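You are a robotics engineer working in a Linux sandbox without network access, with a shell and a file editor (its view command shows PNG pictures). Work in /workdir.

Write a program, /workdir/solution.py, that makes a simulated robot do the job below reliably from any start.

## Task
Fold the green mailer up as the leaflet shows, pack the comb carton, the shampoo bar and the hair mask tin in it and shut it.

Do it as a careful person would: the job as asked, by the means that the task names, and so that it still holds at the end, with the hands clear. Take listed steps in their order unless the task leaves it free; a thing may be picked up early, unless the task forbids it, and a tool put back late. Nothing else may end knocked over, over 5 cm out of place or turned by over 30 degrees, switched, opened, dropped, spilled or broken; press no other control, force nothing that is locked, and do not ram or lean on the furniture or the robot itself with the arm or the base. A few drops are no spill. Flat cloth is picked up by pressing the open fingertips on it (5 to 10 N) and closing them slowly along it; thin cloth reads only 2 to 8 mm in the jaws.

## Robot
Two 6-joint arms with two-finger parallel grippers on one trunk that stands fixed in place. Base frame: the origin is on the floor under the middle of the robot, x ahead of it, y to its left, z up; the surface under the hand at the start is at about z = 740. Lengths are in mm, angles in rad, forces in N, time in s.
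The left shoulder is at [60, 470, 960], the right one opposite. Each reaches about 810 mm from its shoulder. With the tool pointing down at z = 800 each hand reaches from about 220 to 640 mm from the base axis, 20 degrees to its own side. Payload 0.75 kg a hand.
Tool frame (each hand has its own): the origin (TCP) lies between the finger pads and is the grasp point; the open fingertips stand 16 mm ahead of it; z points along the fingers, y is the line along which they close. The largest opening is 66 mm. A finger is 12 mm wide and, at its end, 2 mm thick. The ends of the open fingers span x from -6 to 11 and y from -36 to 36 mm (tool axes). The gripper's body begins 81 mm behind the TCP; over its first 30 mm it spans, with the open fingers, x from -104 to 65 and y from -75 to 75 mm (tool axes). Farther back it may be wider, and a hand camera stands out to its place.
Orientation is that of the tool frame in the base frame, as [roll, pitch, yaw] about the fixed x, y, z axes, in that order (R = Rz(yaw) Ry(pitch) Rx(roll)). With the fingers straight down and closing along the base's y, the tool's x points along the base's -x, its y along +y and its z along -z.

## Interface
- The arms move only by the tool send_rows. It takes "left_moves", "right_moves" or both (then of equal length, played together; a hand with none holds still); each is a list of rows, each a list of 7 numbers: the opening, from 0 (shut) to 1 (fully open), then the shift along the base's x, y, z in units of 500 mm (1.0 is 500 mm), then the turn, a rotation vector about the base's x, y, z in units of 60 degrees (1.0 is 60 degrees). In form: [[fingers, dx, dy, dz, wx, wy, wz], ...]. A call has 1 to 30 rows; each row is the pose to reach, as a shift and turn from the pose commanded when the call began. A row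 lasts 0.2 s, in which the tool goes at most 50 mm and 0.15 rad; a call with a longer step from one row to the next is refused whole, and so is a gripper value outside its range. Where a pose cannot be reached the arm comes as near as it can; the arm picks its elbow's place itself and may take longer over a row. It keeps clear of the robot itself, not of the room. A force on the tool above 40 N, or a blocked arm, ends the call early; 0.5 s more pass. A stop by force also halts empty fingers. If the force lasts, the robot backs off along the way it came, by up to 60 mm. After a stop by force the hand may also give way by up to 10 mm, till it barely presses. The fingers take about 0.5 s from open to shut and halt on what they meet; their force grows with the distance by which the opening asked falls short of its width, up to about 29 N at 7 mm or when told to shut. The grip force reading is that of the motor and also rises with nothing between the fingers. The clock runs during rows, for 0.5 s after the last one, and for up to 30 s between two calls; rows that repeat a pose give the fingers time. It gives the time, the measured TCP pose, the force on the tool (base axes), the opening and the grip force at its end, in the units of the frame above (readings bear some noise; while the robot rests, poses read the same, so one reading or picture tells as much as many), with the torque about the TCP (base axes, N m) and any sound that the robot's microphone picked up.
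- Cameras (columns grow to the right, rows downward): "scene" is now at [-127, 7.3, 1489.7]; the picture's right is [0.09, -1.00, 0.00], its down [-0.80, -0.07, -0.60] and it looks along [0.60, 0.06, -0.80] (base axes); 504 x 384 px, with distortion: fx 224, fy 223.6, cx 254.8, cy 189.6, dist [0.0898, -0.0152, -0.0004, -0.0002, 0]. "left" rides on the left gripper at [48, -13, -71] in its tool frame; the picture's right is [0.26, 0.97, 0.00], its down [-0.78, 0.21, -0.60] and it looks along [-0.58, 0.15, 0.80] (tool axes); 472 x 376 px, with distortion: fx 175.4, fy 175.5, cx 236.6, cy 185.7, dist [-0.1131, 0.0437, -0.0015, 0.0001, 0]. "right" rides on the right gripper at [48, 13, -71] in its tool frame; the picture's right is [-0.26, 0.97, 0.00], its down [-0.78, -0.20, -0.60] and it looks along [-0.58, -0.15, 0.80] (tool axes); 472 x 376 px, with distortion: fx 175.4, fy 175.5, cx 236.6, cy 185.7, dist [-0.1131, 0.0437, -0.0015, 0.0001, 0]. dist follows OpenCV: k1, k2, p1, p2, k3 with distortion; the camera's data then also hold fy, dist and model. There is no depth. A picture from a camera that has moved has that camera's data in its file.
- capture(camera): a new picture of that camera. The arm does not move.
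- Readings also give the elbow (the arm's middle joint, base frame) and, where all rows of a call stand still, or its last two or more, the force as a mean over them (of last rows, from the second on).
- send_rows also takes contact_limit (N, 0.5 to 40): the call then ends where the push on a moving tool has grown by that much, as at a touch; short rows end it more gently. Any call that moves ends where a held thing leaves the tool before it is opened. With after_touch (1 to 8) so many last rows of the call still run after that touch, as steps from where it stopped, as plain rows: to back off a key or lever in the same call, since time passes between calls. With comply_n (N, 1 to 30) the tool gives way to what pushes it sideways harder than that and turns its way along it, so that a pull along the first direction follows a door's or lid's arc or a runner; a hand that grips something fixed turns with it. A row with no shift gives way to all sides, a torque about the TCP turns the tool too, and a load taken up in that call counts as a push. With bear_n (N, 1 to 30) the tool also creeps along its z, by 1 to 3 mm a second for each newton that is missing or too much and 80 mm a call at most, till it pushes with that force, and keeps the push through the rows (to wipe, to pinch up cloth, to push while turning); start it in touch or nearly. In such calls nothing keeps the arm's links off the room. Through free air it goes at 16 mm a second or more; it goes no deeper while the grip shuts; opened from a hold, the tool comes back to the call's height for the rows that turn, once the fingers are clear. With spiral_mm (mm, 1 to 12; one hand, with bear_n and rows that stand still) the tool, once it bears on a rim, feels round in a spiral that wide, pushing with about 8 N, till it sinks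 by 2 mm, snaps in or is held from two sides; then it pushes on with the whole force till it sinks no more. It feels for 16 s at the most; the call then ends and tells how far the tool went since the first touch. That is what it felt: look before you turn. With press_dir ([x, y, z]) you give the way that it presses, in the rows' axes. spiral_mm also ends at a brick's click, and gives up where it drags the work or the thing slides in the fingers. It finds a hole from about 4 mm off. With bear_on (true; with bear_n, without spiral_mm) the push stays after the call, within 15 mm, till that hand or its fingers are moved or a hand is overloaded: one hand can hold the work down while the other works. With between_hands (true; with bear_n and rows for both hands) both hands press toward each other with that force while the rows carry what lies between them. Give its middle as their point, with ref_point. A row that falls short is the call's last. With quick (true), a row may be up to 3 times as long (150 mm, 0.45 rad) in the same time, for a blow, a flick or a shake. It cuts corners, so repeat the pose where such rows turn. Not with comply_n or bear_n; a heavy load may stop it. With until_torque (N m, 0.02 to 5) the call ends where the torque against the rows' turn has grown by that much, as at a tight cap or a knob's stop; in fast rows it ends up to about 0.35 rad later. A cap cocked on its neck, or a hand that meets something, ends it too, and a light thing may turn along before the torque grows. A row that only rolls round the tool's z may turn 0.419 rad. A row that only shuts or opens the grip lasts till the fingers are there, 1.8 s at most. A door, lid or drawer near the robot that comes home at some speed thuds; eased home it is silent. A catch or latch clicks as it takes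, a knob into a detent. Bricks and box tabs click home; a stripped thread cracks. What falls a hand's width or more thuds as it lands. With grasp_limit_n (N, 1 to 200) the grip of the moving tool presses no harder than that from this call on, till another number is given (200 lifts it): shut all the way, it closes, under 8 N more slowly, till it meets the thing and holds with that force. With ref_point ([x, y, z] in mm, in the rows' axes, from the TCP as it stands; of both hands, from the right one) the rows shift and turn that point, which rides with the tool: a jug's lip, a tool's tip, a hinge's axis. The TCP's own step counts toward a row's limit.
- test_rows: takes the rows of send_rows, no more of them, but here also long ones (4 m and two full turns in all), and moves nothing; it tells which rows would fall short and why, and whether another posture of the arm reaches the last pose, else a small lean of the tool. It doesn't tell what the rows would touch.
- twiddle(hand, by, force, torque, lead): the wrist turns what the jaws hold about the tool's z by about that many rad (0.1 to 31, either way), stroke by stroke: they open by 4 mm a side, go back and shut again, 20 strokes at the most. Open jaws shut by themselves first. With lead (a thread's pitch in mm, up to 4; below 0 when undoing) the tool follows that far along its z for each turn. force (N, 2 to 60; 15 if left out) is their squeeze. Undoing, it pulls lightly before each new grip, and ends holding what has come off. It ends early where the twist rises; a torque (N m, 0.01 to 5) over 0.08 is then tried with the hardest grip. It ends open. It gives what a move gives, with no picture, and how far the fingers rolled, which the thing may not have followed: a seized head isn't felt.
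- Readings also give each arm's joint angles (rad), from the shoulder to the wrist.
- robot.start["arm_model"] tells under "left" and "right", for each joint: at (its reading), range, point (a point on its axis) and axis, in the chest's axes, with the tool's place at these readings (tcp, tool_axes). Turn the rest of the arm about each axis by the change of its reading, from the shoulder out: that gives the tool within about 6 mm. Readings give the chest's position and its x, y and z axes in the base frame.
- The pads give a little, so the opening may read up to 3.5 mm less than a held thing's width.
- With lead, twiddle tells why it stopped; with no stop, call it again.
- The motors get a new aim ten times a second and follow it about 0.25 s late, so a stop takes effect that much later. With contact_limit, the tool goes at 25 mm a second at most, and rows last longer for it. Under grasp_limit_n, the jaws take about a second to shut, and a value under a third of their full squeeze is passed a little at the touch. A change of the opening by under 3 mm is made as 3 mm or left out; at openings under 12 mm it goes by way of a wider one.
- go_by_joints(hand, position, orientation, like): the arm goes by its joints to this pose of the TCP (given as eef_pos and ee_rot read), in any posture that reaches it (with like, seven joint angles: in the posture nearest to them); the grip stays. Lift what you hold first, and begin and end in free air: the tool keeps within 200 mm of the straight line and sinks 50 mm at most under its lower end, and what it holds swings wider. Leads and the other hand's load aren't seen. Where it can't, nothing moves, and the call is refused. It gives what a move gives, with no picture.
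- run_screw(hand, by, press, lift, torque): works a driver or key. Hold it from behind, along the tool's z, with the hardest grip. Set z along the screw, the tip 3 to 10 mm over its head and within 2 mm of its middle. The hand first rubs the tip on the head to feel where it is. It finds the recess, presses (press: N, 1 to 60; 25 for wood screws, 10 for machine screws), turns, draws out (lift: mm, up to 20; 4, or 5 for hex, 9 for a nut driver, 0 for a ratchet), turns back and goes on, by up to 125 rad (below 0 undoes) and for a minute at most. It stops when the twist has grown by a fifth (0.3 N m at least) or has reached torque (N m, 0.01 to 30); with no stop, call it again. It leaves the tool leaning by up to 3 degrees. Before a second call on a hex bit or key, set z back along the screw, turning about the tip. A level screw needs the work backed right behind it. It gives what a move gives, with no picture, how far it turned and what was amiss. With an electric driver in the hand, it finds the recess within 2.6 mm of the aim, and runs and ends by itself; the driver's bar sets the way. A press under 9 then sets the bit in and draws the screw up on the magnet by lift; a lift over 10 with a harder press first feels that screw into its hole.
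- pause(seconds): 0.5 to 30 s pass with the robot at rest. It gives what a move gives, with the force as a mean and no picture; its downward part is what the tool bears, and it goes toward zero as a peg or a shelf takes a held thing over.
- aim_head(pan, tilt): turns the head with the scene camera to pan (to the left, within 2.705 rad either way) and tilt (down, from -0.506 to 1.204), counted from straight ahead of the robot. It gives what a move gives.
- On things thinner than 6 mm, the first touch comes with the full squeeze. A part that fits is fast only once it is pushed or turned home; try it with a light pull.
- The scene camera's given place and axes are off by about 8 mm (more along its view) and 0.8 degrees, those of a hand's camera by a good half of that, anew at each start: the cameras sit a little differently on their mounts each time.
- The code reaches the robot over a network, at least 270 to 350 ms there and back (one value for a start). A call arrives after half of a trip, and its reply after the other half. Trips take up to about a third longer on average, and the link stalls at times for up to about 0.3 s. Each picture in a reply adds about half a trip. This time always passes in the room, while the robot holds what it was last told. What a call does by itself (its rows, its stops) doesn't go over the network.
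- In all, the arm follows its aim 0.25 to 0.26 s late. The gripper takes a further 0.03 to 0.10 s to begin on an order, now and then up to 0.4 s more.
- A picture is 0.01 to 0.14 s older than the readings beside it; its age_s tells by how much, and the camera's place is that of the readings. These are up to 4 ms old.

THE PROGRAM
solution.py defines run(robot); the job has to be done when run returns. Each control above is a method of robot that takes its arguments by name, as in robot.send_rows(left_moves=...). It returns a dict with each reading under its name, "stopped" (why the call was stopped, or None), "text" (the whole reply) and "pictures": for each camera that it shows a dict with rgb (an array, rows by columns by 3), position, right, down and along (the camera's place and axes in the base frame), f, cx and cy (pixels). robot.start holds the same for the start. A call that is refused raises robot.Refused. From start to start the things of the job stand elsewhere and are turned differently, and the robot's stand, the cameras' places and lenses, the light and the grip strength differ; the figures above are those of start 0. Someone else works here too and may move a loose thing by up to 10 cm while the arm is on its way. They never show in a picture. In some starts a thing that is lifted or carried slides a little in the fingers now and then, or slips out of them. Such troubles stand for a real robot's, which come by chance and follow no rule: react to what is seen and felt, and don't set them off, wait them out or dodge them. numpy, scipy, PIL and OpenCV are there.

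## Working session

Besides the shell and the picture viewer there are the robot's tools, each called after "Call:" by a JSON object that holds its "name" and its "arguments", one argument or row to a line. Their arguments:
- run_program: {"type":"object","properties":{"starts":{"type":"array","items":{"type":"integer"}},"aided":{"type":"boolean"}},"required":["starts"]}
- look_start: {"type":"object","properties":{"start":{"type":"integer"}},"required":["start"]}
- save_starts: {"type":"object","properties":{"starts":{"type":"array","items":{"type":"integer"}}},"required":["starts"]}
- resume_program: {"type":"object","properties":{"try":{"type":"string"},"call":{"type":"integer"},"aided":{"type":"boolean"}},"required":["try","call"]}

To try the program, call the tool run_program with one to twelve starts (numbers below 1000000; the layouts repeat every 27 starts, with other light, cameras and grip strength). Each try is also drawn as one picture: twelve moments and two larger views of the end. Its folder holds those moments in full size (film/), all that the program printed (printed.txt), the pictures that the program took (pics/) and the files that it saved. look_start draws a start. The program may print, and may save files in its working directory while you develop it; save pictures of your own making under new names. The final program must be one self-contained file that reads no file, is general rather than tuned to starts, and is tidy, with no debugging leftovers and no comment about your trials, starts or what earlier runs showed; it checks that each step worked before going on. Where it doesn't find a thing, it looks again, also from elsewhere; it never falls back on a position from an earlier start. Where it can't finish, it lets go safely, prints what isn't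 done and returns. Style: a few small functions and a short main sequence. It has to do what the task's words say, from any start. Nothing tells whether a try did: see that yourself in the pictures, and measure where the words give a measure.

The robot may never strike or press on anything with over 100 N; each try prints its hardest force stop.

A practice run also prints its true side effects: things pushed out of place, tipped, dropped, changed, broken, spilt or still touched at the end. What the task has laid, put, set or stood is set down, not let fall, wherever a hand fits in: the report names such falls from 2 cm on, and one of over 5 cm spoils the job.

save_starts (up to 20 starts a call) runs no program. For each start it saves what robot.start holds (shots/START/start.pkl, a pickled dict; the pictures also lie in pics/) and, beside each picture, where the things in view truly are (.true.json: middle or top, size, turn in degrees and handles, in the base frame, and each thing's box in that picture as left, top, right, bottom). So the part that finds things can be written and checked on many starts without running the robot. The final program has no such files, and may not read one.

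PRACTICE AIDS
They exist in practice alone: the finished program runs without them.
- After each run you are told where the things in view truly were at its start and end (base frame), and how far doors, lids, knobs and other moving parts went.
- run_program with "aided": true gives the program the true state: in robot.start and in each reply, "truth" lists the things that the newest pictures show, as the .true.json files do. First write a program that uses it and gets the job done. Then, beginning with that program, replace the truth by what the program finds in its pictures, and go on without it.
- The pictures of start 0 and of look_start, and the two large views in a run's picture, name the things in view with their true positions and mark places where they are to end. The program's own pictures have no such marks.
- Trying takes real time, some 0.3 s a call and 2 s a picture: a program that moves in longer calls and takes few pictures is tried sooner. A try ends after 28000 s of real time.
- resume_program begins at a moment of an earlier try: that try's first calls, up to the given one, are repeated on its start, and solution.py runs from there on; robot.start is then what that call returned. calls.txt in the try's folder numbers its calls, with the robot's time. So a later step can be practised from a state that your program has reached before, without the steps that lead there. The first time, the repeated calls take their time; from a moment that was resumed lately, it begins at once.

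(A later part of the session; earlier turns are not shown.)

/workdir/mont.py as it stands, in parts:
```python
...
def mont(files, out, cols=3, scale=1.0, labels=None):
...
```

Call:
{"name": "run_program", "arguments": {
  "starts": [382,383,384,385,386,387,388,389,390,401]
}}

```text
start 382: the program ran to its end; ended at 974 s after 323 calls; force stops 0; side effects: none; picture: runs/148_start382/film.png
truly, at the start (base frame, mm): green mailer middle [336.0, -100.0, 741.0], turned -71.0 degrees; comb carton middle [579.0, 148.0, 748.0], turned -115.0 degrees; green mailer inside top [340.0, -98.0, 743.0], turned -71.0 degrees; shampoo bar middle [340.0, 215.0, 750.0], turned 106.0 degrees; hair mask tin middle [505.0, 260.0, 749.0], turned 81.0 degrees; green mailer back wall middle [426.0, -69.0, 741.0], turned to -0.0 degrees (shut 90.0, open 0.0); green mailer left outer wall middle [294.0, 22.0, 741.0], turned to -0.0 degrees (shut 90.0, open 0.0); green mailer front wall middle [247.0, -131.0, 741.0], turned to 0.0 degrees (shut 90.0, open 0.0); green mailer left back ear middle [386.0, 41.0, 741.0], turned to 0.0 degrees (shut 90.0, open 0.0); green mailer left front ear middle [210.0, -20.0, 741.0], turned to -0.0 degrees (shut 90.0, open 0.0); green mailer left wall top middle [281.0, 59.0, 741.0], turned to 0.0 degrees (shut 90.0, open 0.0); green mailer right outer wall middle [379.0, -222.0, 741.0], turned to -0.0 degrees (shut 90.0, open 0.0); green mailer right back ear middle [462.0, -179.0, 741.0], turned to 0.0 degrees (shut 90.0, open 0.0); green mailer lid middle [513.0, -38.0, 741.0], turned to -0.0 degrees (shut 90.0, open 0.0); green mailer right front ear middle [287.0, -240.0, 741.0], turned to -0.0 degrees (shut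 90.0, open 0.0); green mailer left inner wall middle [269.0, 95.0, 741.0], turned to 0.0 degrees (shut 90.0, open 0.0)
truly, at the end (base frame, mm): green mailer right wall top middle [413.0, -112.0, 813.0], turned to 89.7 degrees (shut 90.0, open 0.0); green mailer right outer wall middle [413.0, -115.0, 777.0], turned to 89.6 degrees (shut 90.0, open 0.0); green mailer right inner wall middle [413.0, -108.0, 778.0], turned to 89.8 degrees (shut 90.0, open 0.0); green mailer left wall top middle [414.0, 69.0, 812.0], turned to 93.9 degrees (shut 90.0, open 0.0); green mailer left outer wall middle [414.0, 72.0, 777.0], turned to 89.6 degrees (shut 90.0, open 0.0); green mailer left inner wall middle [414.0, 65.0, 777.0], turned to 85.5 degrees (shut 90.0, open 0.0); green mailer lid middle [414.0, -22.0, 810.0], turned to 91.2 degrees (shut 90.0, open 0.0); green mailer front wall middle [354.0, -21.0, 777.0], turned to 89.3 degrees (shut 90.0, open 0.0)
truly, parts that move: green mailer back wall turns from 90 (shut) to 0 (open) degrees: -0 at the start, -0.5 to 92.4 on the way, 91.1 at the end; green mailer left outer wall turns from 90 (shut) to 0 (open) degrees: -0 at the start, -0 to 90.3 on the way, 89.6 at the end; green mailer front wall turns from 90 (shut) to 0 (open) degrees: 0 at the start, 0 to 159 on the way, 89.3 at the end; green mailer left back ear turns from 90 (shut) to 0 (open) degrees: 0 at the start, 0 to 106 on the way, 89.5 at the end; green mailer left front ear turns from 90 (shut) to 0 (open) degrees: -0 at the start, -69.9 to 127.1 on the way, 89.5 at the end; green mailer left wall top turns from 90 (shut) to 0 (open) degrees: 0 at the start, 0 to 98.2 on the way, 93.9 at the end; green mailer right outer wall turns from 90 (shut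) to 0 (open) degrees: -0 at the start, -0 to 90.4 on the way, 89.6 at the end; green mailer right back ear turns from 90 (shut) to 0 (open) degrees: 0 at the start, 0 to 161.1 on the way, 89.5 at the end
The mailer is folded, packed and shut.

start 383: the program ran to its end; ended at 899 s after 291 calls; force stops 0; side effects: none; picture: runs/148_start383/film.png
truly, at the start (base frame, mm): green mailer middle [307.0, -153.0, 741.0], turned -118.0 degrees; comb carton middle [555.0, -45.0, 748.0], turned 176.0 degrees; green mailer inside top [311.0, -155.0, 743.0], turned -118.0 degrees; shampoo bar middle [333.0, 109.0, 750.0], turned 79.0 degrees; hair mask tin middle [502.0, 80.0, 749.0], turned 101.0 degrees; green mailer left inner wall middle [404.0, 29.0, 741.0], turned to 0.0 degrees (shut 90.0, open 0.0); green mailer left wall top middle [386.0, -5.0, 741.0], turned to 0.0 degrees (shut 90.0, open 0.0); green mailer left front ear middle [279.0, -7.0, 741.0], turned to -0.0 degrees (shut 90.0, open 0.0); green mailer left outer wall middle [367.0, -39.0, 741.0], turned to -0.0 degrees (shut 90.0, open 0.0); green mailer back wall middle [391.0, -198.0, 741.0], turned to -0.0 degrees (shut 90.0, open 0.0); green mailer front wall middle [224.0, -109.0, 741.0], turned to 0.0 degrees (shut 90.0, open 0.0); green mailer right outer wall middle [247.0, -267.0, 741.0], turned to -0.0 degrees (shut 90.0, open 0.0); green mailer left back ear middle [444.0, -94.0, 741.0], turned to 0.0 degrees (shut 90.0, open 0.0); green mailer right back ear middle [335.0, -300.0, 741.0], turned to 0.0 degrees (shut 90.0, open 0.0); green mailer right front ear middle [170.0, -213.0, 741.0], turned to -0.0 degrees (shut 90.0, open 0.0); green mailer right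 wall top middle [228.0, -302.0, 741.0], turned to 0.0 degrees (shut 90.0, open 0.0)
truly, at the end (base frame, mm): green mailer right wall top middle [419.0, -99.0, 812.0], turned to 90.8 degrees (shut 90.0, open 0.0); green mailer left wall top middle [412.0, 81.0, 812.0], turned to 94.3 degrees (shut 90.0, open 0.0); green mailer right outer wall middle [419.0, -102.0, 777.0], turned to 89.6 degrees (shut 90.0, open 0.0); green mailer right inner wall middle [419.0, -95.0, 777.0], turned to 88.6 degrees (shut 90.0, open 0.0); green mailer left outer wall middle [412.0, 85.0, 777.0], turned to 89.6 degrees (shut 90.0, open 0.0); green mailer left inner wall middle [412.0, 77.0, 777.0], turned to 85.1 degrees (shut 90.0, open 0.0); green mailer lid middle [416.0, -9.0, 810.0], turned to 91.2 degrees (shut 90.0, open 0.0); green mailer front wall middle [356.0, -11.0, 777.0], turned to 89.3 degrees (shut 90.0, open 0.0)
truly, parts that move: green mailer left inner wall turns from 90 (shut) to 0 (open) degrees: 0 at the start, 0 to 99.7 on the way, 85.1 at the end; green mailer left wall top turns from 90 (shut) to 0 (open) degrees: 0 at the start, 0 to 98.8 on the way, 94.3 at the end; green mailer left front ear turns from 90 (shut) to 0 (open) degrees: -0 at the start, -70.4 to 126.9 on the way, 89.5 at the end; green mailer left outer wall turns from 90 (shut) to 0 (open) degrees: -0 at the start, -0 to 90.3 on the way, 89.6 at the end; green mailer back wall turns from 90 (shut) to 0 (open) degrees: -0 at the start, -0.6 to 92.3 on the way, 91.1 at the end; green mailer front wall turns from 90 (shut) to 0 (open) degrees: 0 at the start, 0 to 159.1 on the way, 89.3 at the end; green mailer right outer wall turns from 90 (shut) to 0 (open) degrees: -0 at the start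, -0.1 to 90.3 on the way, 89.6 at the end; green mailer left back ear turns from 90 (shut) to 0 (open) degrees: 0 at the start, 0 to 104.1 on the way, 89.5 at the end
The mailer is folded, packed and shut.

start 384: the program ran to its end; ended at 920 s after 296 calls; force stops 0; side effects: none; picture: runs/148_start384/film.png
truly, at the start (base frame, mm): green mailer middle [330.0, -105.0, 741.0], turned -90.0 degrees; comb carton middle [405.0, 205.0, 748.0], turned -58.0 degrees; green mailer inside top [334.0, -105.0, 743.0], turned -90.0 degrees; shampoo bar middle [301.0, 190.0, 750.0], turned -109.0 degrees; hair mask tin middle [597.0, 232.0, 749.0], turned 55.0 degrees; green mailer left outer wall middle [331.0, 24.0, 741.0], turned to -0.0 degrees (shut 90.0, open 0.0); green mailer back wall middle [425.0, -105.0, 741.0], turned to -0.0 degrees (shut 90.0, open 0.0); green mailer left back ear middle [424.0, 11.0, 741.0], turned to 0.0 degrees (shut 90.0, open 0.0); green mailer front wall middle [236.0, -104.0, 741.0], turned to 0.0 degrees (shut 90.0, open 0.0); green mailer left wall top middle [331.0, 63.0, 741.0], turned to 0.0 degrees (shut 90.0, open 0.0); green mailer left front ear middle [238.0, 12.0, 741.0], turned to -0.0 degrees (shut 90.0, open 0.0); green mailer left inner wall middle [331.0, 101.0, 741.0], turned to 0.0 degrees (shut 90.0, open 0.0); green mailer right outer wall middle [330.0, -234.0, 741.0], turned to -0.0 degrees (shut 90.0, open 0.0); green mailer right back ear middle [423.0, -222.0, 741.0], turned to 0.0 degrees (shut 90.0, open 0.0); green mailer lid middle [518.0, -106.0, 741.0], turned to -0.0 degrees (shut 90.0, open 0.0); green mailer left lid wing middle [518.0, 3.0, 741.0], turned to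 0.0 degrees (shut 90.0, open 0.0)
truly, at the end (base frame, mm): green mailer right wall top middle [403.0, -104.0, 812.0], turned to 91.4 degrees (shut 90.0, open 0.0); green mailer right outer wall middle [403.0, -108.0, 777.0], turned to 89.6 degrees (shut 90.0, open 0.0); green mailer left wall top middle [400.0, 76.0, 812.0], turned to 93.9 degrees (shut 90.0, open 0.0); green mailer right inner wall middle [403.0, -101.0, 777.0], turned to 88.0 degrees (shut 90.0, open 0.0); green mailer left outer wall middle [400.0, 79.0, 777.0], turned to 89.6 degrees (shut 90.0, open 0.0); green mailer left inner wall middle [400.0, 72.0, 777.0], turned to 85.5 degrees (shut 90.0, open 0.0); green mailer lid middle [402.0, -14.0, 810.0], turned to 91.2 degrees (shut 90.0, open 0.0); green mailer front wall middle [342.0, -15.0, 777.0], turned to 89.3 degrees (shut 90.0, open 0.0)
truly, parts that move: green mailer left outer wall turns from 90 (shut) to 0 (open) degrees: -0 at the start, -0 to 90.3 on the way, 89.6 at the end; green mailer back wall turns from 90 (shut) to 0 (open) degrees: -0 at the start, -0.3 to 92.3 on the way, 91.1 at the end; green mailer left back ear turns from 90 (shut) to 0 (open) degrees: 0 at the start, 0 to 106.7 on the way, 89.5 at the end; green mailer front wall turns from 90 (shut) to 0 (open) degrees: 0 at the start, 0 to 159.1 on the way, 89.3 at the end; green mailer left wall top turns from 90 (shut) to 0 (open) degrees: 0 at the start, 0 to 98.9 on the way, 93.9 at the end; green mailer left front ear turns from 90 (shut) to 0 (open) degrees: -0 at the start, -70.3 to 122.1 on the way, 89.5 at the end; green mailer left inner wall turns from 90 (shut) to 0 (open) degrees: 0 at the start, 0 to 107.8 on the way, 85.5 at the end; green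 mailer right outer wall turns from 90 (shut) to 0 (open) degrees: -0 at the start, -0 to 90.3 on the way, 89.6 at the end
The mailer is folded, packed and shut.

start 385: the program ran to its end; ended at 969 s after 305 calls; force stops 0; side effects: none; picture: runs/148_start385/film.png
truly, at the start (base frame, mm): green mailer middle [299.0, -259.0, 741.0], turned -106.0 degrees; comb carton middle [603.0, -47.0, 748.0], turned 1.0 degrees; green mailer inside top [303.0, -260.0, 743.0], turned -106.0 degrees; shampoo bar middle [407.0, 65.0, 750.0], turned -90.0 degrees; hair mask tin middle [457.0, -37.0, 749.0], turned -37.0 degrees; green mailer left inner wall middle [356.0, -61.0, 741.0], turned to 0.0 degrees (shut 90.0, open 0.0); green mailer back wall middle [390.0, -285.0, 741.0], turned to -0.0 degrees (shut 90.0, open 0.0); green mailer left wall top middle [345.0, -97.0, 741.0], turned to 0.0 degrees (shut 90.0, open 0.0); green mailer right back ear middle [356.0, -396.0, 741.0], turned to 0.0 degrees (shut 90.0, open 0.0); green mailer left outer wall middle [335.0, -135.0, 741.0], turned to -0.0 degrees (shut 90.0, open 0.0); green mailer lid middle [479.0, -310.0, 741.0], turned to -0.0 degrees (shut 90.0, open 0.0); green mailer right outer wall middle [263.0, -383.0, 741.0], turned to -0.0 degrees (shut 90.0, open 0.0); green mailer right lid wing middle [449.0, -415.0, 741.0], turned to 0.0 degrees (shut 90.0, open 0.0); green mailer left front ear middle [242.0, -121.0, 741.0], turned to -0.0 degrees (shut 90.0, open 0.0); green mailer right wall top middle [253.0, -420.0, 741.0], turned to 0.0 degrees (shut 90.0, open 0.0); green mailer left back ear middle [421.0, -173.0, 741.0], turned to 0.0 degrees (shut 90.0, open 0.0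)
truly, at the end (base frame, mm): green mailer right wall top middle [404.0, -115.0, 812.0], turned to 91.5 degrees (shut 90.0, open 0.0); green mailer right outer wall middle [404.0, -119.0, 777.0], turned to 89.6 degrees (shut 90.0, open 0.0); green mailer right inner wall middle [404.0, -112.0, 777.0], turned to 87.9 degrees (shut 90.0, open 0.0); green mailer left wall top middle [405.0, 65.0, 812.0], turned to 94.1 degrees (shut 90.0, open 0.0); green mailer left outer wall middle [405.0, 68.0, 777.0], turned to 89.6 degrees (shut 90.0, open 0.0); green mailer left inner wall middle [405.0, 61.0, 777.0], turned to 85.3 degrees (shut 90.0, open 0.0); green mailer lid middle [405.0, -25.0, 810.0], turned to 91.2 degrees (shut 90.0, open 0.0); green mailer front wall middle [345.0, -25.0, 777.0], turned to 89.3 degrees (shut 90.0, open 0.0)
truly, parts that move: green mailer left inner wall turns from 90 (shut) to 0 (open) degrees: 0 at the start, 0 to 105.1 on the way, 85.3 at the end; green mailer back wall turns from 90 (shut) to 0 (open) degrees: -0 at the start, -0.5 to 91.4 on the way, 91.1 at the end; green mailer left wall top turns from 90 (shut) to 0 (open) degrees: 0 at the start, 0 to 98.8 on the way, 94.1 at the end; green mailer right back ear turns from 90 (shut) to 0 (open) degrees: 0 at the start, 0 to 153.8 on the way, 89.5 at the end; green mailer left outer wall turns from 90 (shut) to 0 (open) degrees: -0 at the start, -0 to 90.4 on the way, 89.6 at the end; green mailer lid turns from 90 (shut) to 0 (open) degrees: -0 at the start, -20.3 to 91.3 on the way, 91.2 at the end; green mailer right outer wall turns from 90 (shut) to 0 (open) degrees: -0 at the start, -0.1 to 90.3 on the way, 89.6 at the end; green mailer right lid wing turns from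 90 (shut) to 0 (open) degrees: 0 at the start, -1.4 to 172 on the way, 99 at the end
The mailer is folded, packed and shut.

start 386: the program ran to its end; ended at 945 s after 304 calls; force stops 0; side effects: none; picture: runs/148_start386/film.png
truly, at the start (base frame, mm): green mailer middle [353.0, -99.0, 741.0], turned -116.0 degrees; comb carton middle [586.0, 181.0, 748.0], turned -138.0 degrees; green mailer inside top [357.0, -101.0, 743.0], turned -116.0 degrees; shampoo bar middle [316.0, 224.0, 750.0], turned 36.0 degrees; hair mask tin middle [472.0, 226.0, 749.0], turned 7.0 degrees; green mailer left inner wall middle [445.0, 85.0, 741.0], turned to 0.0 degrees (shut 90.0, open 0.0); green mailer left wall top middle [428.0, 51.0, 741.0], turned to 0.0 degrees (shut 90.0, open 0.0); green mailer left front ear middle [322.0, 46.0, 741.0], turned to -0.0 degrees (shut 90.0, open 0.0); green mailer left outer wall middle [411.0, 16.0, 741.0], turned to -0.0 degrees (shut 90.0, open 0.0); green mailer front wall middle [269.0, -57.0, 741.0], turned to 0.0 degrees (shut 90.0, open 0.0); green mailer right front ear middle [218.0, -162.0, 741.0], turned to -0.0 degrees (shut 90.0, open 0.0); green mailer left back ear middle [488.0, -36.0, 741.0], turned to 0.0 degrees (shut 90.0, open 0.0); green mailer right outer wall middle [296.0, -215.0, 741.0], turned to -0.0 degrees (shut 90.0, open 0.0); green mailer back wall middle [438.0, -141.0, 741.0], turned to -0.0 degrees (shut 90.0, open 0.0); green mailer right wall top middle [278.0, -249.0, 741.0], turned to 0.0 degrees (shut 90.0, open 0.0); green mailer right back ear middle [385.0, -245.0, 741.0], turned to 0.0 degrees (shut 90.0, open 0.0)
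truly, at the end (base frame, mm): green mailer right wall top middle [420.0, -104.0, 812.0], turned to 91.9 degrees (shut 90.0, open 0.0); green mailer left wall top middle [411.0, 76.0, 812.0], turned to 94.8 degrees (shut 90.0, open 0.0); green mailer right outer wall middle [420.0, -108.0, 777.0], turned to 89.6 degrees (shut 90.0, open 0.0); green mailer right inner wall middle [420.0, -100.0, 777.0], turned to 87.6 degrees (shut 90.0, open 0.0); green mailer left outer wall middle [411.0, 79.0, 777.0], turned to 89.7 degrees (shut 90.0, open 0.0); green mailer left inner wall middle [411.0, 73.0, 777.0], turned to 85.5 degrees (shut 90.0, open 0.0); green mailer lid middle [416.0, -14.0, 810.0], turned to 91.2 degrees (shut 90.0, open 0.0); green mailer front wall middle [356.0, -17.0, 777.0], turned to 89.3 degrees (shut 90.0, open 0.0)
truly, parts that move: green mailer left inner wall turns from 90 (shut) to 0 (open) degrees: 0 at the start, 0 to 110 on the way, 85.5 at the end; green mailer left wall top turns from 90 (shut) to 0 (open) degrees: 0 at the start, 0 to 98.9 on the way, 94.8 at the end; green mailer left front ear turns from 90 (shut) to 0 (open) degrees: -0 at the start, -69 to 123.3 on the way, 89.5 at the end; green mailer left outer wall turns from 90 (shut) to 0 (open) degrees: -0 at the start, -0 to 90.3 on the way, 89.7 at the end; green mailer front wall turns from 90 (shut) to 0 (open) degrees: 0 at the start, 0 to 158.7 on the way, 89.3 at the end; green mailer right front ear turns from 90 (shut) to 0 (open) degrees: -0 at the start, -69 to 123.1 on the way, 89.5 at the end; green mailer left back ear turns from 90 (shut) to 0 (open) degrees: 0 at the start, 0 to 105.8 on the way, 89.5 at the end; green mailer right outer wall turns from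 90 (shut) to 0 (open) degrees: -0 at the start, -0 to 90.3 on the way, 89.6 at the end
The mailer is folded, packed and shut.

start 387: the program ran to its end; ended at 932 s after 302 calls; force stops 0; side effects: none; picture: runs/148_start387/film.png
truly, at the start (base frame, mm): green mailer middle [345.0, -78.0, 741.0], turned -98.0 degrees; comb carton middle [568.0, 249.0, 748.0], turned 157.0 degrees; green mailer inside top [349.0, -79.0, 743.0], turned -98.0 degrees; shampoo bar middle [431.0, 246.0, 750.0], turned 174.0 degrees; hair mask tin middle [485.0, 117.0, 749.0], turned -18.0 degrees; green mailer left inner wall middle [374.0, 126.0, 741.0], turned to 0.0 degrees (shut 90.0, open 0.0); green mailer left wall top middle [368.0, 88.0, 741.0], turned to 0.0 degrees (shut 90.0, open 0.0); green mailer left outer wall middle [363.0, 50.0, 741.0], turned to -0.0 degrees (shut 90.0, open 0.0); green mailer left front ear middle [269.0, 50.0, 741.0], turned to -0.0 degrees (shut 90.0, open 0.0); green mailer left back ear middle [453.0, 24.0, 741.0], turned to 0.0 degrees (shut 90.0, open 0.0); green mailer front wall middle [252.0, -65.0, 741.0], turned to 0.0 degrees (shut 90.0, open 0.0); green mailer right front ear middle [237.0, -180.0, 741.0], turned to -0.0 degrees (shut 90.0, open 0.0); green mailer right outer wall middle [327.0, -206.0, 741.0], turned to -0.0 degrees (shut 90.0, open 0.0); green mailer right wall top middle [322.0, -244.0, 741.0], turned to 0.0 degrees (shut 90.0, open 0.0); green mailer back wall middle [439.0, -91.0, 741.0], turned to -0.0 degrees (shut 90.0, open 0.0); green mailer left lid wing middle [546.0, 3.0, 741.0], turned to 0.0 degrees (shut 90.0, open 0.0)
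truly, at the end (base frame, mm): green mailer right wall top middle [422.0, -110.0, 812.0], turned to 90.6 degrees (shut 90.0, open 0.0); green mailer right outer wall middle [422.0, -113.0, 777.0], turned to 89.6 degrees (shut 90.0, open 0.0); green mailer right inner wall middle [422.0, -106.0, 777.0], turned to 88.8 degrees (shut 90.0, open 0.0); green mailer left wall top middle [416.0, 70.0, 812.0], turned to 94.8 degrees (shut 90.0, open 0.0); green mailer left outer wall middle [416.0, 74.0, 777.0], turned to 89.7 degrees (shut 90.0, open 0.0); green mailer left inner wall middle [416.0, 67.0, 777.0], turned to 85.5 degrees (shut 90.0, open 0.0); green mailer lid middle [419.0, -20.0, 810.0], turned to 91.2 degrees (shut 90.0, open 0.0); green mailer front wall middle [360.0, -22.0, 777.0], turned to 89.3 degrees (shut 90.0, open 0.0)
truly, parts that move: green mailer left inner wall turns from 90 (shut) to 0 (open) degrees: 0 at the start, 0 to 109.4 on the way, 85.5 at the end; green mailer left wall top turns from 90 (shut) to 0 (open) degrees: 0 at the start, 0 to 94.9 on the way, 94.8 at the end; green mailer left outer wall turns from 90 (shut) to 0 (open) degrees: -0 at the start, -0.4 to 90.3 on the way, 89.7 at the end; green mailer left front ear turns from 90 (shut) to 0 (open) degrees: -0 at the start, -72.4 to 127.6 on the way, 89.5 at the end; green mailer left back ear turns from 90 (shut) to 0 (open) degrees: 0 at the start, 0 to 105.6 on the way, 89.5 at the end; green mailer front wall turns from 90 (shut) to 0 (open) degrees: 0 at the start, 0 to 159.7 on the way, 89.3 at the end; green mailer right front ear turns from 90 (shut) to 0 (open) degrees: -0 at the start, -72.4 to 123.4 on the way, 89.5 at the end; green mailer right outer wall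 turns from 90 (shut) to 0 (open) degrees: -0 at the start, -0 to 90.3 on the way, 89.6 at the end
The mailer is folded, packed and shut.

start 388: the program ran to its end; ended at 932 s after 302 calls; force stops 0; side effects: none; picture: runs/148_start388/film.png
truly, at the start (base frame, mm): green mailer middle [327.0, -95.0, 741.0], turned -52.0 degrees; comb carton middle [444.0, 230.0, 748.0], turned -83.0 degrees; green mailer inside top [330.0, -92.0, 743.0], turned -52.0 degrees; shampoo bar middle [557.0, 222.0, 750.0], turned -52.0 degrees; hair mask tin middle [345.0, 185.0, 749.0], turned 160.0 degrees; green mailer left lid wing middle [408.0, 106.0, 741.0], turned to 0.0 degrees (shut 90.0, open 0.0); green mailer front wall middle [253.0, -153.0, 741.0], turned to 0.0 degrees (shut 90.0, open 0.0); green mailer left outer wall middle [248.0, 7.0, 741.0], turned to -0.0 degrees (shut 90.0, open 0.0); green mailer left front ear middle [182.0, -61.0, 741.0], turned to -0.0 degrees (shut 90.0, open 0.0); green mailer left back ear middle [329.0, 54.0, 741.0], turned to 0.0 degrees (shut 90.0, open 0.0); green mailer back wall middle [402.0, -36.0, 741.0], turned to -0.0 degrees (shut 90.0, open 0.0); green mailer left wall top middle [224.0, 37.0, 741.0], turned to 0.0 degrees (shut 90.0, open 0.0); green mailer right front ear middle [326.0, -244.0, 741.0], turned to -0.0 degrees (shut 90.0, open 0.0); green mailer right outer wall middle [407.0, -196.0, 741.0], turned to -0.0 degrees (shut 90.0, open 0.0); green mailer left inner wall middle [200.0, 67.0, 741.0], turned to 0.0 degrees (shut 90.0, open 0.0); green mailer right back ear middle [472.0, -129.0, 741.0], turned to 0.0 degrees (shut 90.0, open 0.0)
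truly, at the end (base frame, mm): green mailer right wall top middle [418.0, -104.0, 812.0], turned to 91.3 degrees (shut 90.0, open 0.0); green mailer right outer wall middle [418.0, -108.0, 777.0], turned to 89.6 degrees (shut 90.0, open 0.0); green mailer right inner wall middle [417.0, -100.0, 777.0], turned to 88.1 degrees (shut 90.0, open 0.0); green mailer left wall top middle [416.0, 76.0, 812.0], turned to 94.4 degrees (shut 90.0, open 0.0); green mailer left outer wall middle [416.0, 80.0, 777.0], turned to 89.6 degrees (shut 90.0, open 0.0); green mailer left inner wall middle [416.0, 72.0, 777.0], turned to 85.0 degrees (shut 90.0, open 0.0); green mailer lid middle [417.0, -14.0, 810.0], turned to 91.2 degrees (shut 90.0, open 0.0); green mailer front wall middle [357.0, -15.0, 777.0], turned to 89.3 degrees (shut 90.0, open 0.0)
truly, parts that move: green mailer left lid wing turns from 90 (shut) to 0 (open) degrees: 0 at the start, 0 to 172 on the way, 98.6 at the end; green mailer front wall turns from 90 (shut) to 0 (open) degrees: 0 at the start, 0 to 159.2 on the way, 89.3 at the end; green mailer left outer wall turns from 90 (shut) to 0 (open) degrees: -0 at the start, -0 to 90.3 on the way, 89.6 at the end; green mailer left front ear turns from 90 (shut) to 0 (open) degrees: -0 at the start, -70.3 to 122.5 on the way, 89.5 at the end; green mailer left back ear turns from 90 (shut) to 0 (open) degrees: 0 at the start, 0 to 106.8 on the way, 89.5 at the end; green mailer back wall turns from 90 (shut) to 0 (open) degrees: -0 at the start, -0.6 to 92.3 on the way, 91.1 at the end; green mailer left wall top turns from 90 (shut) to 0 (open) degrees: 0 at the start, 0 to 98.6 on the way, 94.4 at the end; green mailer right front ear turns from 90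 (shut) to 0 (open) degrees: -0 at the start, -70.3 to 123.3 on the way, 89.5 at the end
The mailer is folded, packed and shut.

start 389: the program ran to its end; ended at 907 s after 299 calls; force stops 0; side effects: none; picture: runs/148_start389/film.png
truly, at the start (base frame, mm): green mailer middle [388.0, -117.0, 741.0], turned -119.0 degrees; comb carton middle [605.0, 161.0, 748.0], turned -67.0 degrees; green mailer inside top [391.0, -119.0, 743.0], turned -119.0 degrees; shampoo bar middle [366.0, 145.0, 750.0], turned -83.0 degrees; hair mask tin middle [497.0, 172.0, 749.0], turned 87.0 degrees; green mailer front wall middle [305.0, -71.0, 741.0], turned to 0.0 degrees (shut 90.0, open 0.0); green mailer right front ear middle [250.0, -174.0, 741.0], turned to -0.0 degrees (shut 90.0, open 0.0); green mailer right outer wall middle [326.0, -230.0, 741.0], turned to -0.0 degrees (shut 90.0, open 0.0); green mailer right wall top middle [307.0, -264.0, 741.0], turned to 0.0 degrees (shut 90.0, open 0.0); green mailer back wall middle [471.0, -162.0, 741.0], turned to -0.0 degrees (shut 90.0, open 0.0); green mailer right back ear middle [414.0, -263.0, 741.0], turned to 0.0 degrees (shut 90.0, open 0.0); green mailer right inner wall middle [289.0, -297.0, 741.0], turned to 0.0 degrees (shut 90.0, open 0.0); green mailer left front ear middle [362.0, 30.0, 741.0], turned to -0.0 degrees (shut 90.0, open 0.0); green mailer left outer wall middle [450.0, -3.0, 741.0], turned to -0.0 degrees (shut 90.0, open 0.0); green mailer left back ear middle [525.0, -59.0, 741.0], turned to 0.0 degrees (shut 90.0, open 0.0); green mailer left wall top middle [468.0, 31.0, 741.0], turned to 0.0 degrees (shut 90.0, open 0.0)
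truly, at the end (base frame, mm): green mailer right wall top middle [417.0, -105.0, 812.0], turned to 91.1 degrees (shut 90.0, open 0.0); green mailer right outer wall middle [417.0, -108.0, 777.0], turned to 89.6 degrees (shut 90.0, open 0.0); green mailer left wall top middle [413.0, 76.0, 812.0], turned to 94.1 degrees (shut 90.0, open 0.0); green mailer right inner wall middle [417.0, -101.0, 777.0], turned to 88.3 degrees (shut 90.0, open 0.0); green mailer left outer wall middle [413.0, 79.0, 777.0], turned to 89.6 degrees (shut 90.0, open 0.0); green mailer left inner wall middle [413.0, 72.0, 777.0], turned to 85.3 degrees (shut 90.0, open 0.0); green mailer lid middle [415.0, -15.0, 810.0], turned to 91.2 degrees (shut 90.0, open 0.0); green mailer front wall middle [355.0, -16.0, 777.0], turned to 89.3 degrees (shut 90.0, open 0.0)
truly, parts that move: green mailer front wall turns from 90 (shut) to 0 (open) degrees: 0 at the start, 0 to 159.3 on the way, 89.3 at the end; green mailer right front ear turns from 90 (shut) to 0 (open) degrees: -0 at the start, -70.9 to 123.7 on the way, 89.5 at the end; green mailer right outer wall turns from 90 (shut) to 0 (open) degrees: -0 at the start, -0 to 90.3 on the way, 89.6 at the end; green mailer right wall top turns from 90 (shut) to 0 (open) degrees: 0 at the start, 0 to 99.5 on the way, 91.1 at the end; green mailer back wall turns from 90 (shut) to 0 (open) degrees: -0 at the start, -0.5 to 92.3 on the way, 91.1 at the end; green mailer right back ear turns from 90 (shut) to 0 (open) degrees: 0 at the start, 0 to 160.1 on the way, 89.5 at the end; green mailer right inner wall turns from 90 (shut) to 0 (open) degrees: 0 at the start, 0 to 110 on the way, 88.3 at the end; green mailer left front ear turns from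 90 (shut) to 0 (open) degrees: -0 at the start, -70.9 to 127 on the way, 89.5 at the end
The mailer is folded, packed and shut.

start 390: the program ran to its end; ended at 943 s after 303 calls; force stops 0; side effects: none; picture: runs/148_start390/film.png
truly, at the start (base frame, mm): green mailer middle [357.0, -157.0, 741.0], turned -117.0 degrees; comb carton middle [441.0, 167.0, 748.0], turned -130.0 degrees; green mailer inside top [361.0, -158.0, 743.0], turned -117.0 degrees; shampoo bar middle [594.0, 53.0, 750.0], turned -111.0 degrees; hair mask tin middle [321.0, 94.0, 749.0], turned -115.0 degrees; green mailer left front ear middle [328.0, -11.0, 741.0], turned to -0.0 degrees (shut 90.0, open 0.0); green mailer left inner wall middle [452.0, 27.0, 741.0], turned to 0.0 degrees (shut 90.0, open 0.0); green mailer left wall top middle [434.0, -7.0, 741.0], turned to 0.0 degrees (shut 90.0, open 0.0); green mailer left outer wall middle [416.0, -42.0, 741.0], turned to -0.0 degrees (shut 90.0, open 0.0); green mailer front wall middle [274.0, -114.0, 741.0], turned to 0.0 degrees (shut 90.0, open 0.0); green mailer right front ear middle [221.0, -218.0, 741.0], turned to -0.0 degrees (shut 90.0, open 0.0); green mailer right outer wall middle [298.0, -271.0, 741.0], turned to -0.0 degrees (shut 90.0, open 0.0); green mailer right wall top middle [281.0, -306.0, 741.0], turned to 0.0 degrees (shut 90.0, open 0.0); green mailer back wall middle [442.0, -200.0, 741.0], turned to -0.0 degrees (shut 90.0, open 0.0); green mailer right back ear middle [387.0, -303.0, 741.0], turned to 0.0 degrees (shut 90.0, open 0.0); green mailer right inner wall middle [263.0, -340.0, 741.0], turned to 0.0 degrees (shut 90.0, open 0.0)
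truly, at the end (base frame, mm): green mailer right wall top middle [412.0, -108.0, 813.0], turned to 89.9 degrees (shut 90.0, open 0.0); green mailer right outer wall middle [412.0, -111.0, 777.0], turned to 89.6 degrees (shut 90.0, open 0.0); green mailer right inner wall middle [412.0, -104.0, 778.0], turned to 89.5 degrees (shut 90.0, open 0.0); green mailer left wall top middle [410.0, 72.0, 812.0], turned to 94.8 degrees (shut 90.0, open 0.0); green mailer left outer wall middle [410.0, 76.0, 777.0], turned to 89.7 degrees (shut 90.0, open 0.0); green mailer left inner wall middle [410.0, 69.0, 777.0], turned to 85.4 degrees (shut 90.0, open 0.0); green mailer lid middle [411.0, -18.0, 810.0], turned to 91.2 degrees (shut 90.0, open 0.0); green mailer front wall middle [351.0, -18.0, 777.0], turned to 89.3 degrees (shut 90.0, open 0.0)
truly, parts that move: green mailer left front ear turns from 90 (shut) to 0 (open) degrees: -0 at the start, -72.7 to 127.7 on the way, 89.5 at the end; green mailer left inner wall turns from 90 (shut) to 0 (open) degrees: 0 at the start, 0 to 107.4 on the way, 85.4 at the end; green mailer left wall top turns from 90 (shut) to 0 (open) degrees: 0 at the start, 0 to 98.3 on the way, 94.8 at the end; green mailer left outer wall turns from 90 (shut) to 0 (open) degrees: -0 at the start, -0 to 90.3 on the way, 89.7 at the end; green mailer front wall turns from 90 (shut) to 0 (open) degrees: 0 at the start, 0 to 159.9 on the way, 89.3 at the end; green mailer right front ear turns from 90 (shut) to 0 (open) degrees: -0 at the start, -72.7 to 123.7 on the way, 89.5 at the end; green mailer right outer wall turns from 90 (shut) to 0 (open) degrees: -0 at the start, -0 to 90.3 on the way, 89.6 at the end; green mailer right wall top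 turns from 90 (shut) to 0 (open) degrees: 0 at the start, 0 to 99.1 on the way, 89.9 at the end
The mailer is folded, packed and shut.

start 401: the program ran to its end; ended at 967 s after 317 calls; force stops 0; side effects: none; picture: runs/148_start401/film.png
truly, at the start (base frame, mm): green mailer middle [327.0, -110.0, 741.0], turned -129.0 degrees; comb carton middle [572.0, 154.0, 748.0], turned -85.0 degrees; green mailer inside top [330.0, -113.0, 743.0], turned -129.0 degrees; shampoo bar middle [420.0, 163.0, 750.0], turned 152.0 degrees; hair mask tin middle [317.0, 179.0, 749.0], turned -165.0 degrees; green mailer left inner wall middle [457.0, 49.0, 741.0], turned to 0.0 degrees (shut 90.0, open 0.0); green mailer left front ear middle [328.0, 39.0, 741.0], turned to -0.0 degrees (shut 90.0, open 0.0); green mailer left wall top middle [433.0, 20.0, 741.0], turned to 0.0 degrees (shut 90.0, open 0.0); green mailer back wall middle [400.0, -170.0, 741.0], turned to -0.0 degrees (shut 90.0, open 0.0); green mailer right outer wall middle [245.0, -210.0, 741.0], turned to -0.0 degrees (shut 90.0, open 0.0); green mailer front wall middle [254.0, -51.0, 741.0], turned to 0.0 degrees (shut 90.0, open 0.0); green mailer left outer wall middle [408.0, -10.0, 741.0], turned to -0.0 degrees (shut 90.0, open 0.0); green mailer right back ear middle [325.0, -259.0, 741.0], turned to 0.0 degrees (shut 90.0, open 0.0); green mailer right front ear middle [181.0, -142.0, 741.0], turned to -0.0 degrees (shut 90.0, open 0.0); green mailer right wall top middle [220.0, -240.0, 741.0], turned to 0.0 degrees (shut 90.0, open 0.0); green mailer left back ear middle [472.0, -79.0, 741.0], turned to 0.0 degrees (shut 90.0, open 0.0)
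truly, at the end (base frame, mm): green mailer right wall top middle [413.0, -110.0, 813.0], turned to 90.0 degrees (shut 90.0, open 0.0); green mailer right outer wall middle [413.0, -114.0, 777.0], turned to 89.6 degrees (shut 90.0, open 0.0); green mailer right inner wall middle [413.0, -106.0, 778.0], turned to 89.5 degrees (shut 90.0, open 0.0); green mailer left wall top middle [414.0, 70.0, 812.0], turned to 92.6 degrees (shut 90.0, open 0.0); green mailer left outer wall middle [414.0, 74.0, 777.0], turned to 89.6 degrees (shut 90.0, open 0.0); green mailer left inner wall middle [414.0, 66.0, 777.0], turned to 86.8 degrees (shut 90.0, open 0.0); green mailer lid middle [414.0, -20.0, 810.0], turned to 91.2 degrees (shut 90.0, open 0.0); green mailer front wall middle [354.0, -20.0, 777.0], turned to 89.3 degrees (shut 90.0, open 0.0)
truly, parts that move: green mailer left inner wall turns from 90 (shut) to 0 (open) degrees: 0 at the start, 0 to 100.1 on the way, 86.8 at the end; green mailer left front ear turns from 90 (shut) to 0 (open) degrees: -0 at the start, -73.4 to 127.4 on the way, 89.5 at the end; green mailer left wall top turns from 90 (shut) to 0 (open) degrees: 0 at the start, 0 to 99.4 on the way, 92.6 at the end; green mailer back wall turns from 90 (shut) to 0 (open) degrees: -0 at the start, -0.2 to 92.4 on the way, 91.1 at the end; green mailer right outer wall turns from 90 (shut) to 0 (open) degrees: -0 at the start, -0.1 to 90.3 on the way, 89.6 at the end; green mailer front wall turns from 90 (shut) to 0 (open) degrees: 0 at the start, 0 to 160.1 on the way, 89.3 at the end; green mailer left outer wall turns from 90 (shut) to 0 (open) degrees: -0 at the start, -0 to 90.3 on the way, 89.6 at the end; green mailer right back ear turns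 from 90 (shut) to 0 (open) degrees: 0 at the start, 0 to 161.4 on the way, 89.5 at the end
The mailer is folded, packed and shut.
```

```bash
cd /workdir && cmp solution.py final_v6.py && echo same && ls -d runs/148_* && ls runs/148_382* runs/148_382*/film | head -40; cat mont.py
```

```text
same
runs/148_start382
runs/148_start383
runs/148_start384
runs/148_start385
runs/148_start386
runs/148_start387
runs/148_start388
runs/148_start389
runs/148_start390
runs/148_start401
import sys, cv2, numpy as np
def mont(files, out, cols=3, scale=1.0, labels=None):
    ims=[]
    for i,f in enumerate(files):
        im=cv2.imread(f) if isinstance(f,str) else f
        if scale!=1: im=cv2.resize(im,None,fx=scale,fy=scale,interpolation=cv2.INTER_CUBIC if scale>1 else cv2.INTER_AREA)
        im=im.copy()
        lab=labels[i] if labels else (f[-28:] if isinstance(f,str) else str(i))
        cv2.putText(im,lab,(3,12),cv2.FONT_HERSHEY_SIMPLEX,0.45,(0,255,255),1)
        ims.append(im)
    h=max(i.shape[0] for i in ims); w=max(i.shape[1] for i in ims)
    rows=(len(ims)+cols-1)//cols
    M=np.zeros((rows*h,cols*w,3),np.uint8)
    for k,im in enumerate(ims):
        M[k//cols*h:k//cols*h+im.shape[0],k%cols*w:k%cols*w+im.shape[1]]=im
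    cv2.imwrite(out,M)
if __name__=='__main__':
    mont(sys.argv[4:],sys.argv[1],int(sys.argv[2]),float(sys.argv[3]))ls: cannot access 'runs/148_382*': No such file or directory
ls: cannot access 'runs/148_382*/film': No such file or directory
```

```bash
cd /workdir && ls runs/148_start382 runs/148_start382/film; ls runs/148_start382/pics/*_right.png | tail -6; python3 -c "
import cv2,glob
print(cv2.imread(sorted(glob.glob('runs/148_start382/film/*'))[-1]).shape)"; for d in runs/148_*; do echo == $d; tail -n 6 $d/printed.txt; done
```

```text
runs/148_start382:
calls.txt
film
film.png
pics
printed.txt
solution.py

runs/148_start382/film:
00_0s.png
01_33s.png
02_81s.png
03_101s.png
04_146s.png
05_203s.png
06_328s.png
07_470s.png
08_590s.png
09_691s.png
10_854s.png
11_974s.png
runs/148_start382/pics/317_right.png
runs/148_start382/pics/324_right.png
runs/148_start382/pics/333_right.png
runs/148_start382/pics/350_right.png
runs/148_start382/pics/362_right.png
runs/148_start382/pics/372_right.png
(400, 640, 3)
== runs/148_start382
The mailer is folded, packed and shut.
== runs/148_start383
The mailer is folded, packed and shut.
== runs/148_start384
The mailer is folded, packed and shut.
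== runs/148_start385
The mailer is folded, packed and shut.
== runs/148_start386
The mailer is folded, packed and shut.
== runs/148_start387
The mailer is folded, packed and shut.
== runs/148_start388
The mailer is folded, packed and shut.
== runs/148_start389
The mailer is folded, packed and shut.
== runs/148_start390
The mailer is folded, packed and shut.
== runs/148_start401
The mailer is folded, packed and shut.
```

```bash
cd /workdir && python3 -c "
from mont import mont
import glob
ds=sorted(glob.glob('runs/148_*'))
mont([sorted(glob.glob(d+'/film/*'))[-1] for d in ds],'m_end148.png',3,0.9,[d[-3:] for d in ds])
mont([sorted(glob.glob(d+'/pics/*_right.png'))[-3] for d in ds],'m_in148.png',4,1.0,[d[-3:] for d in ds])
"
```

```text
(no output)
```

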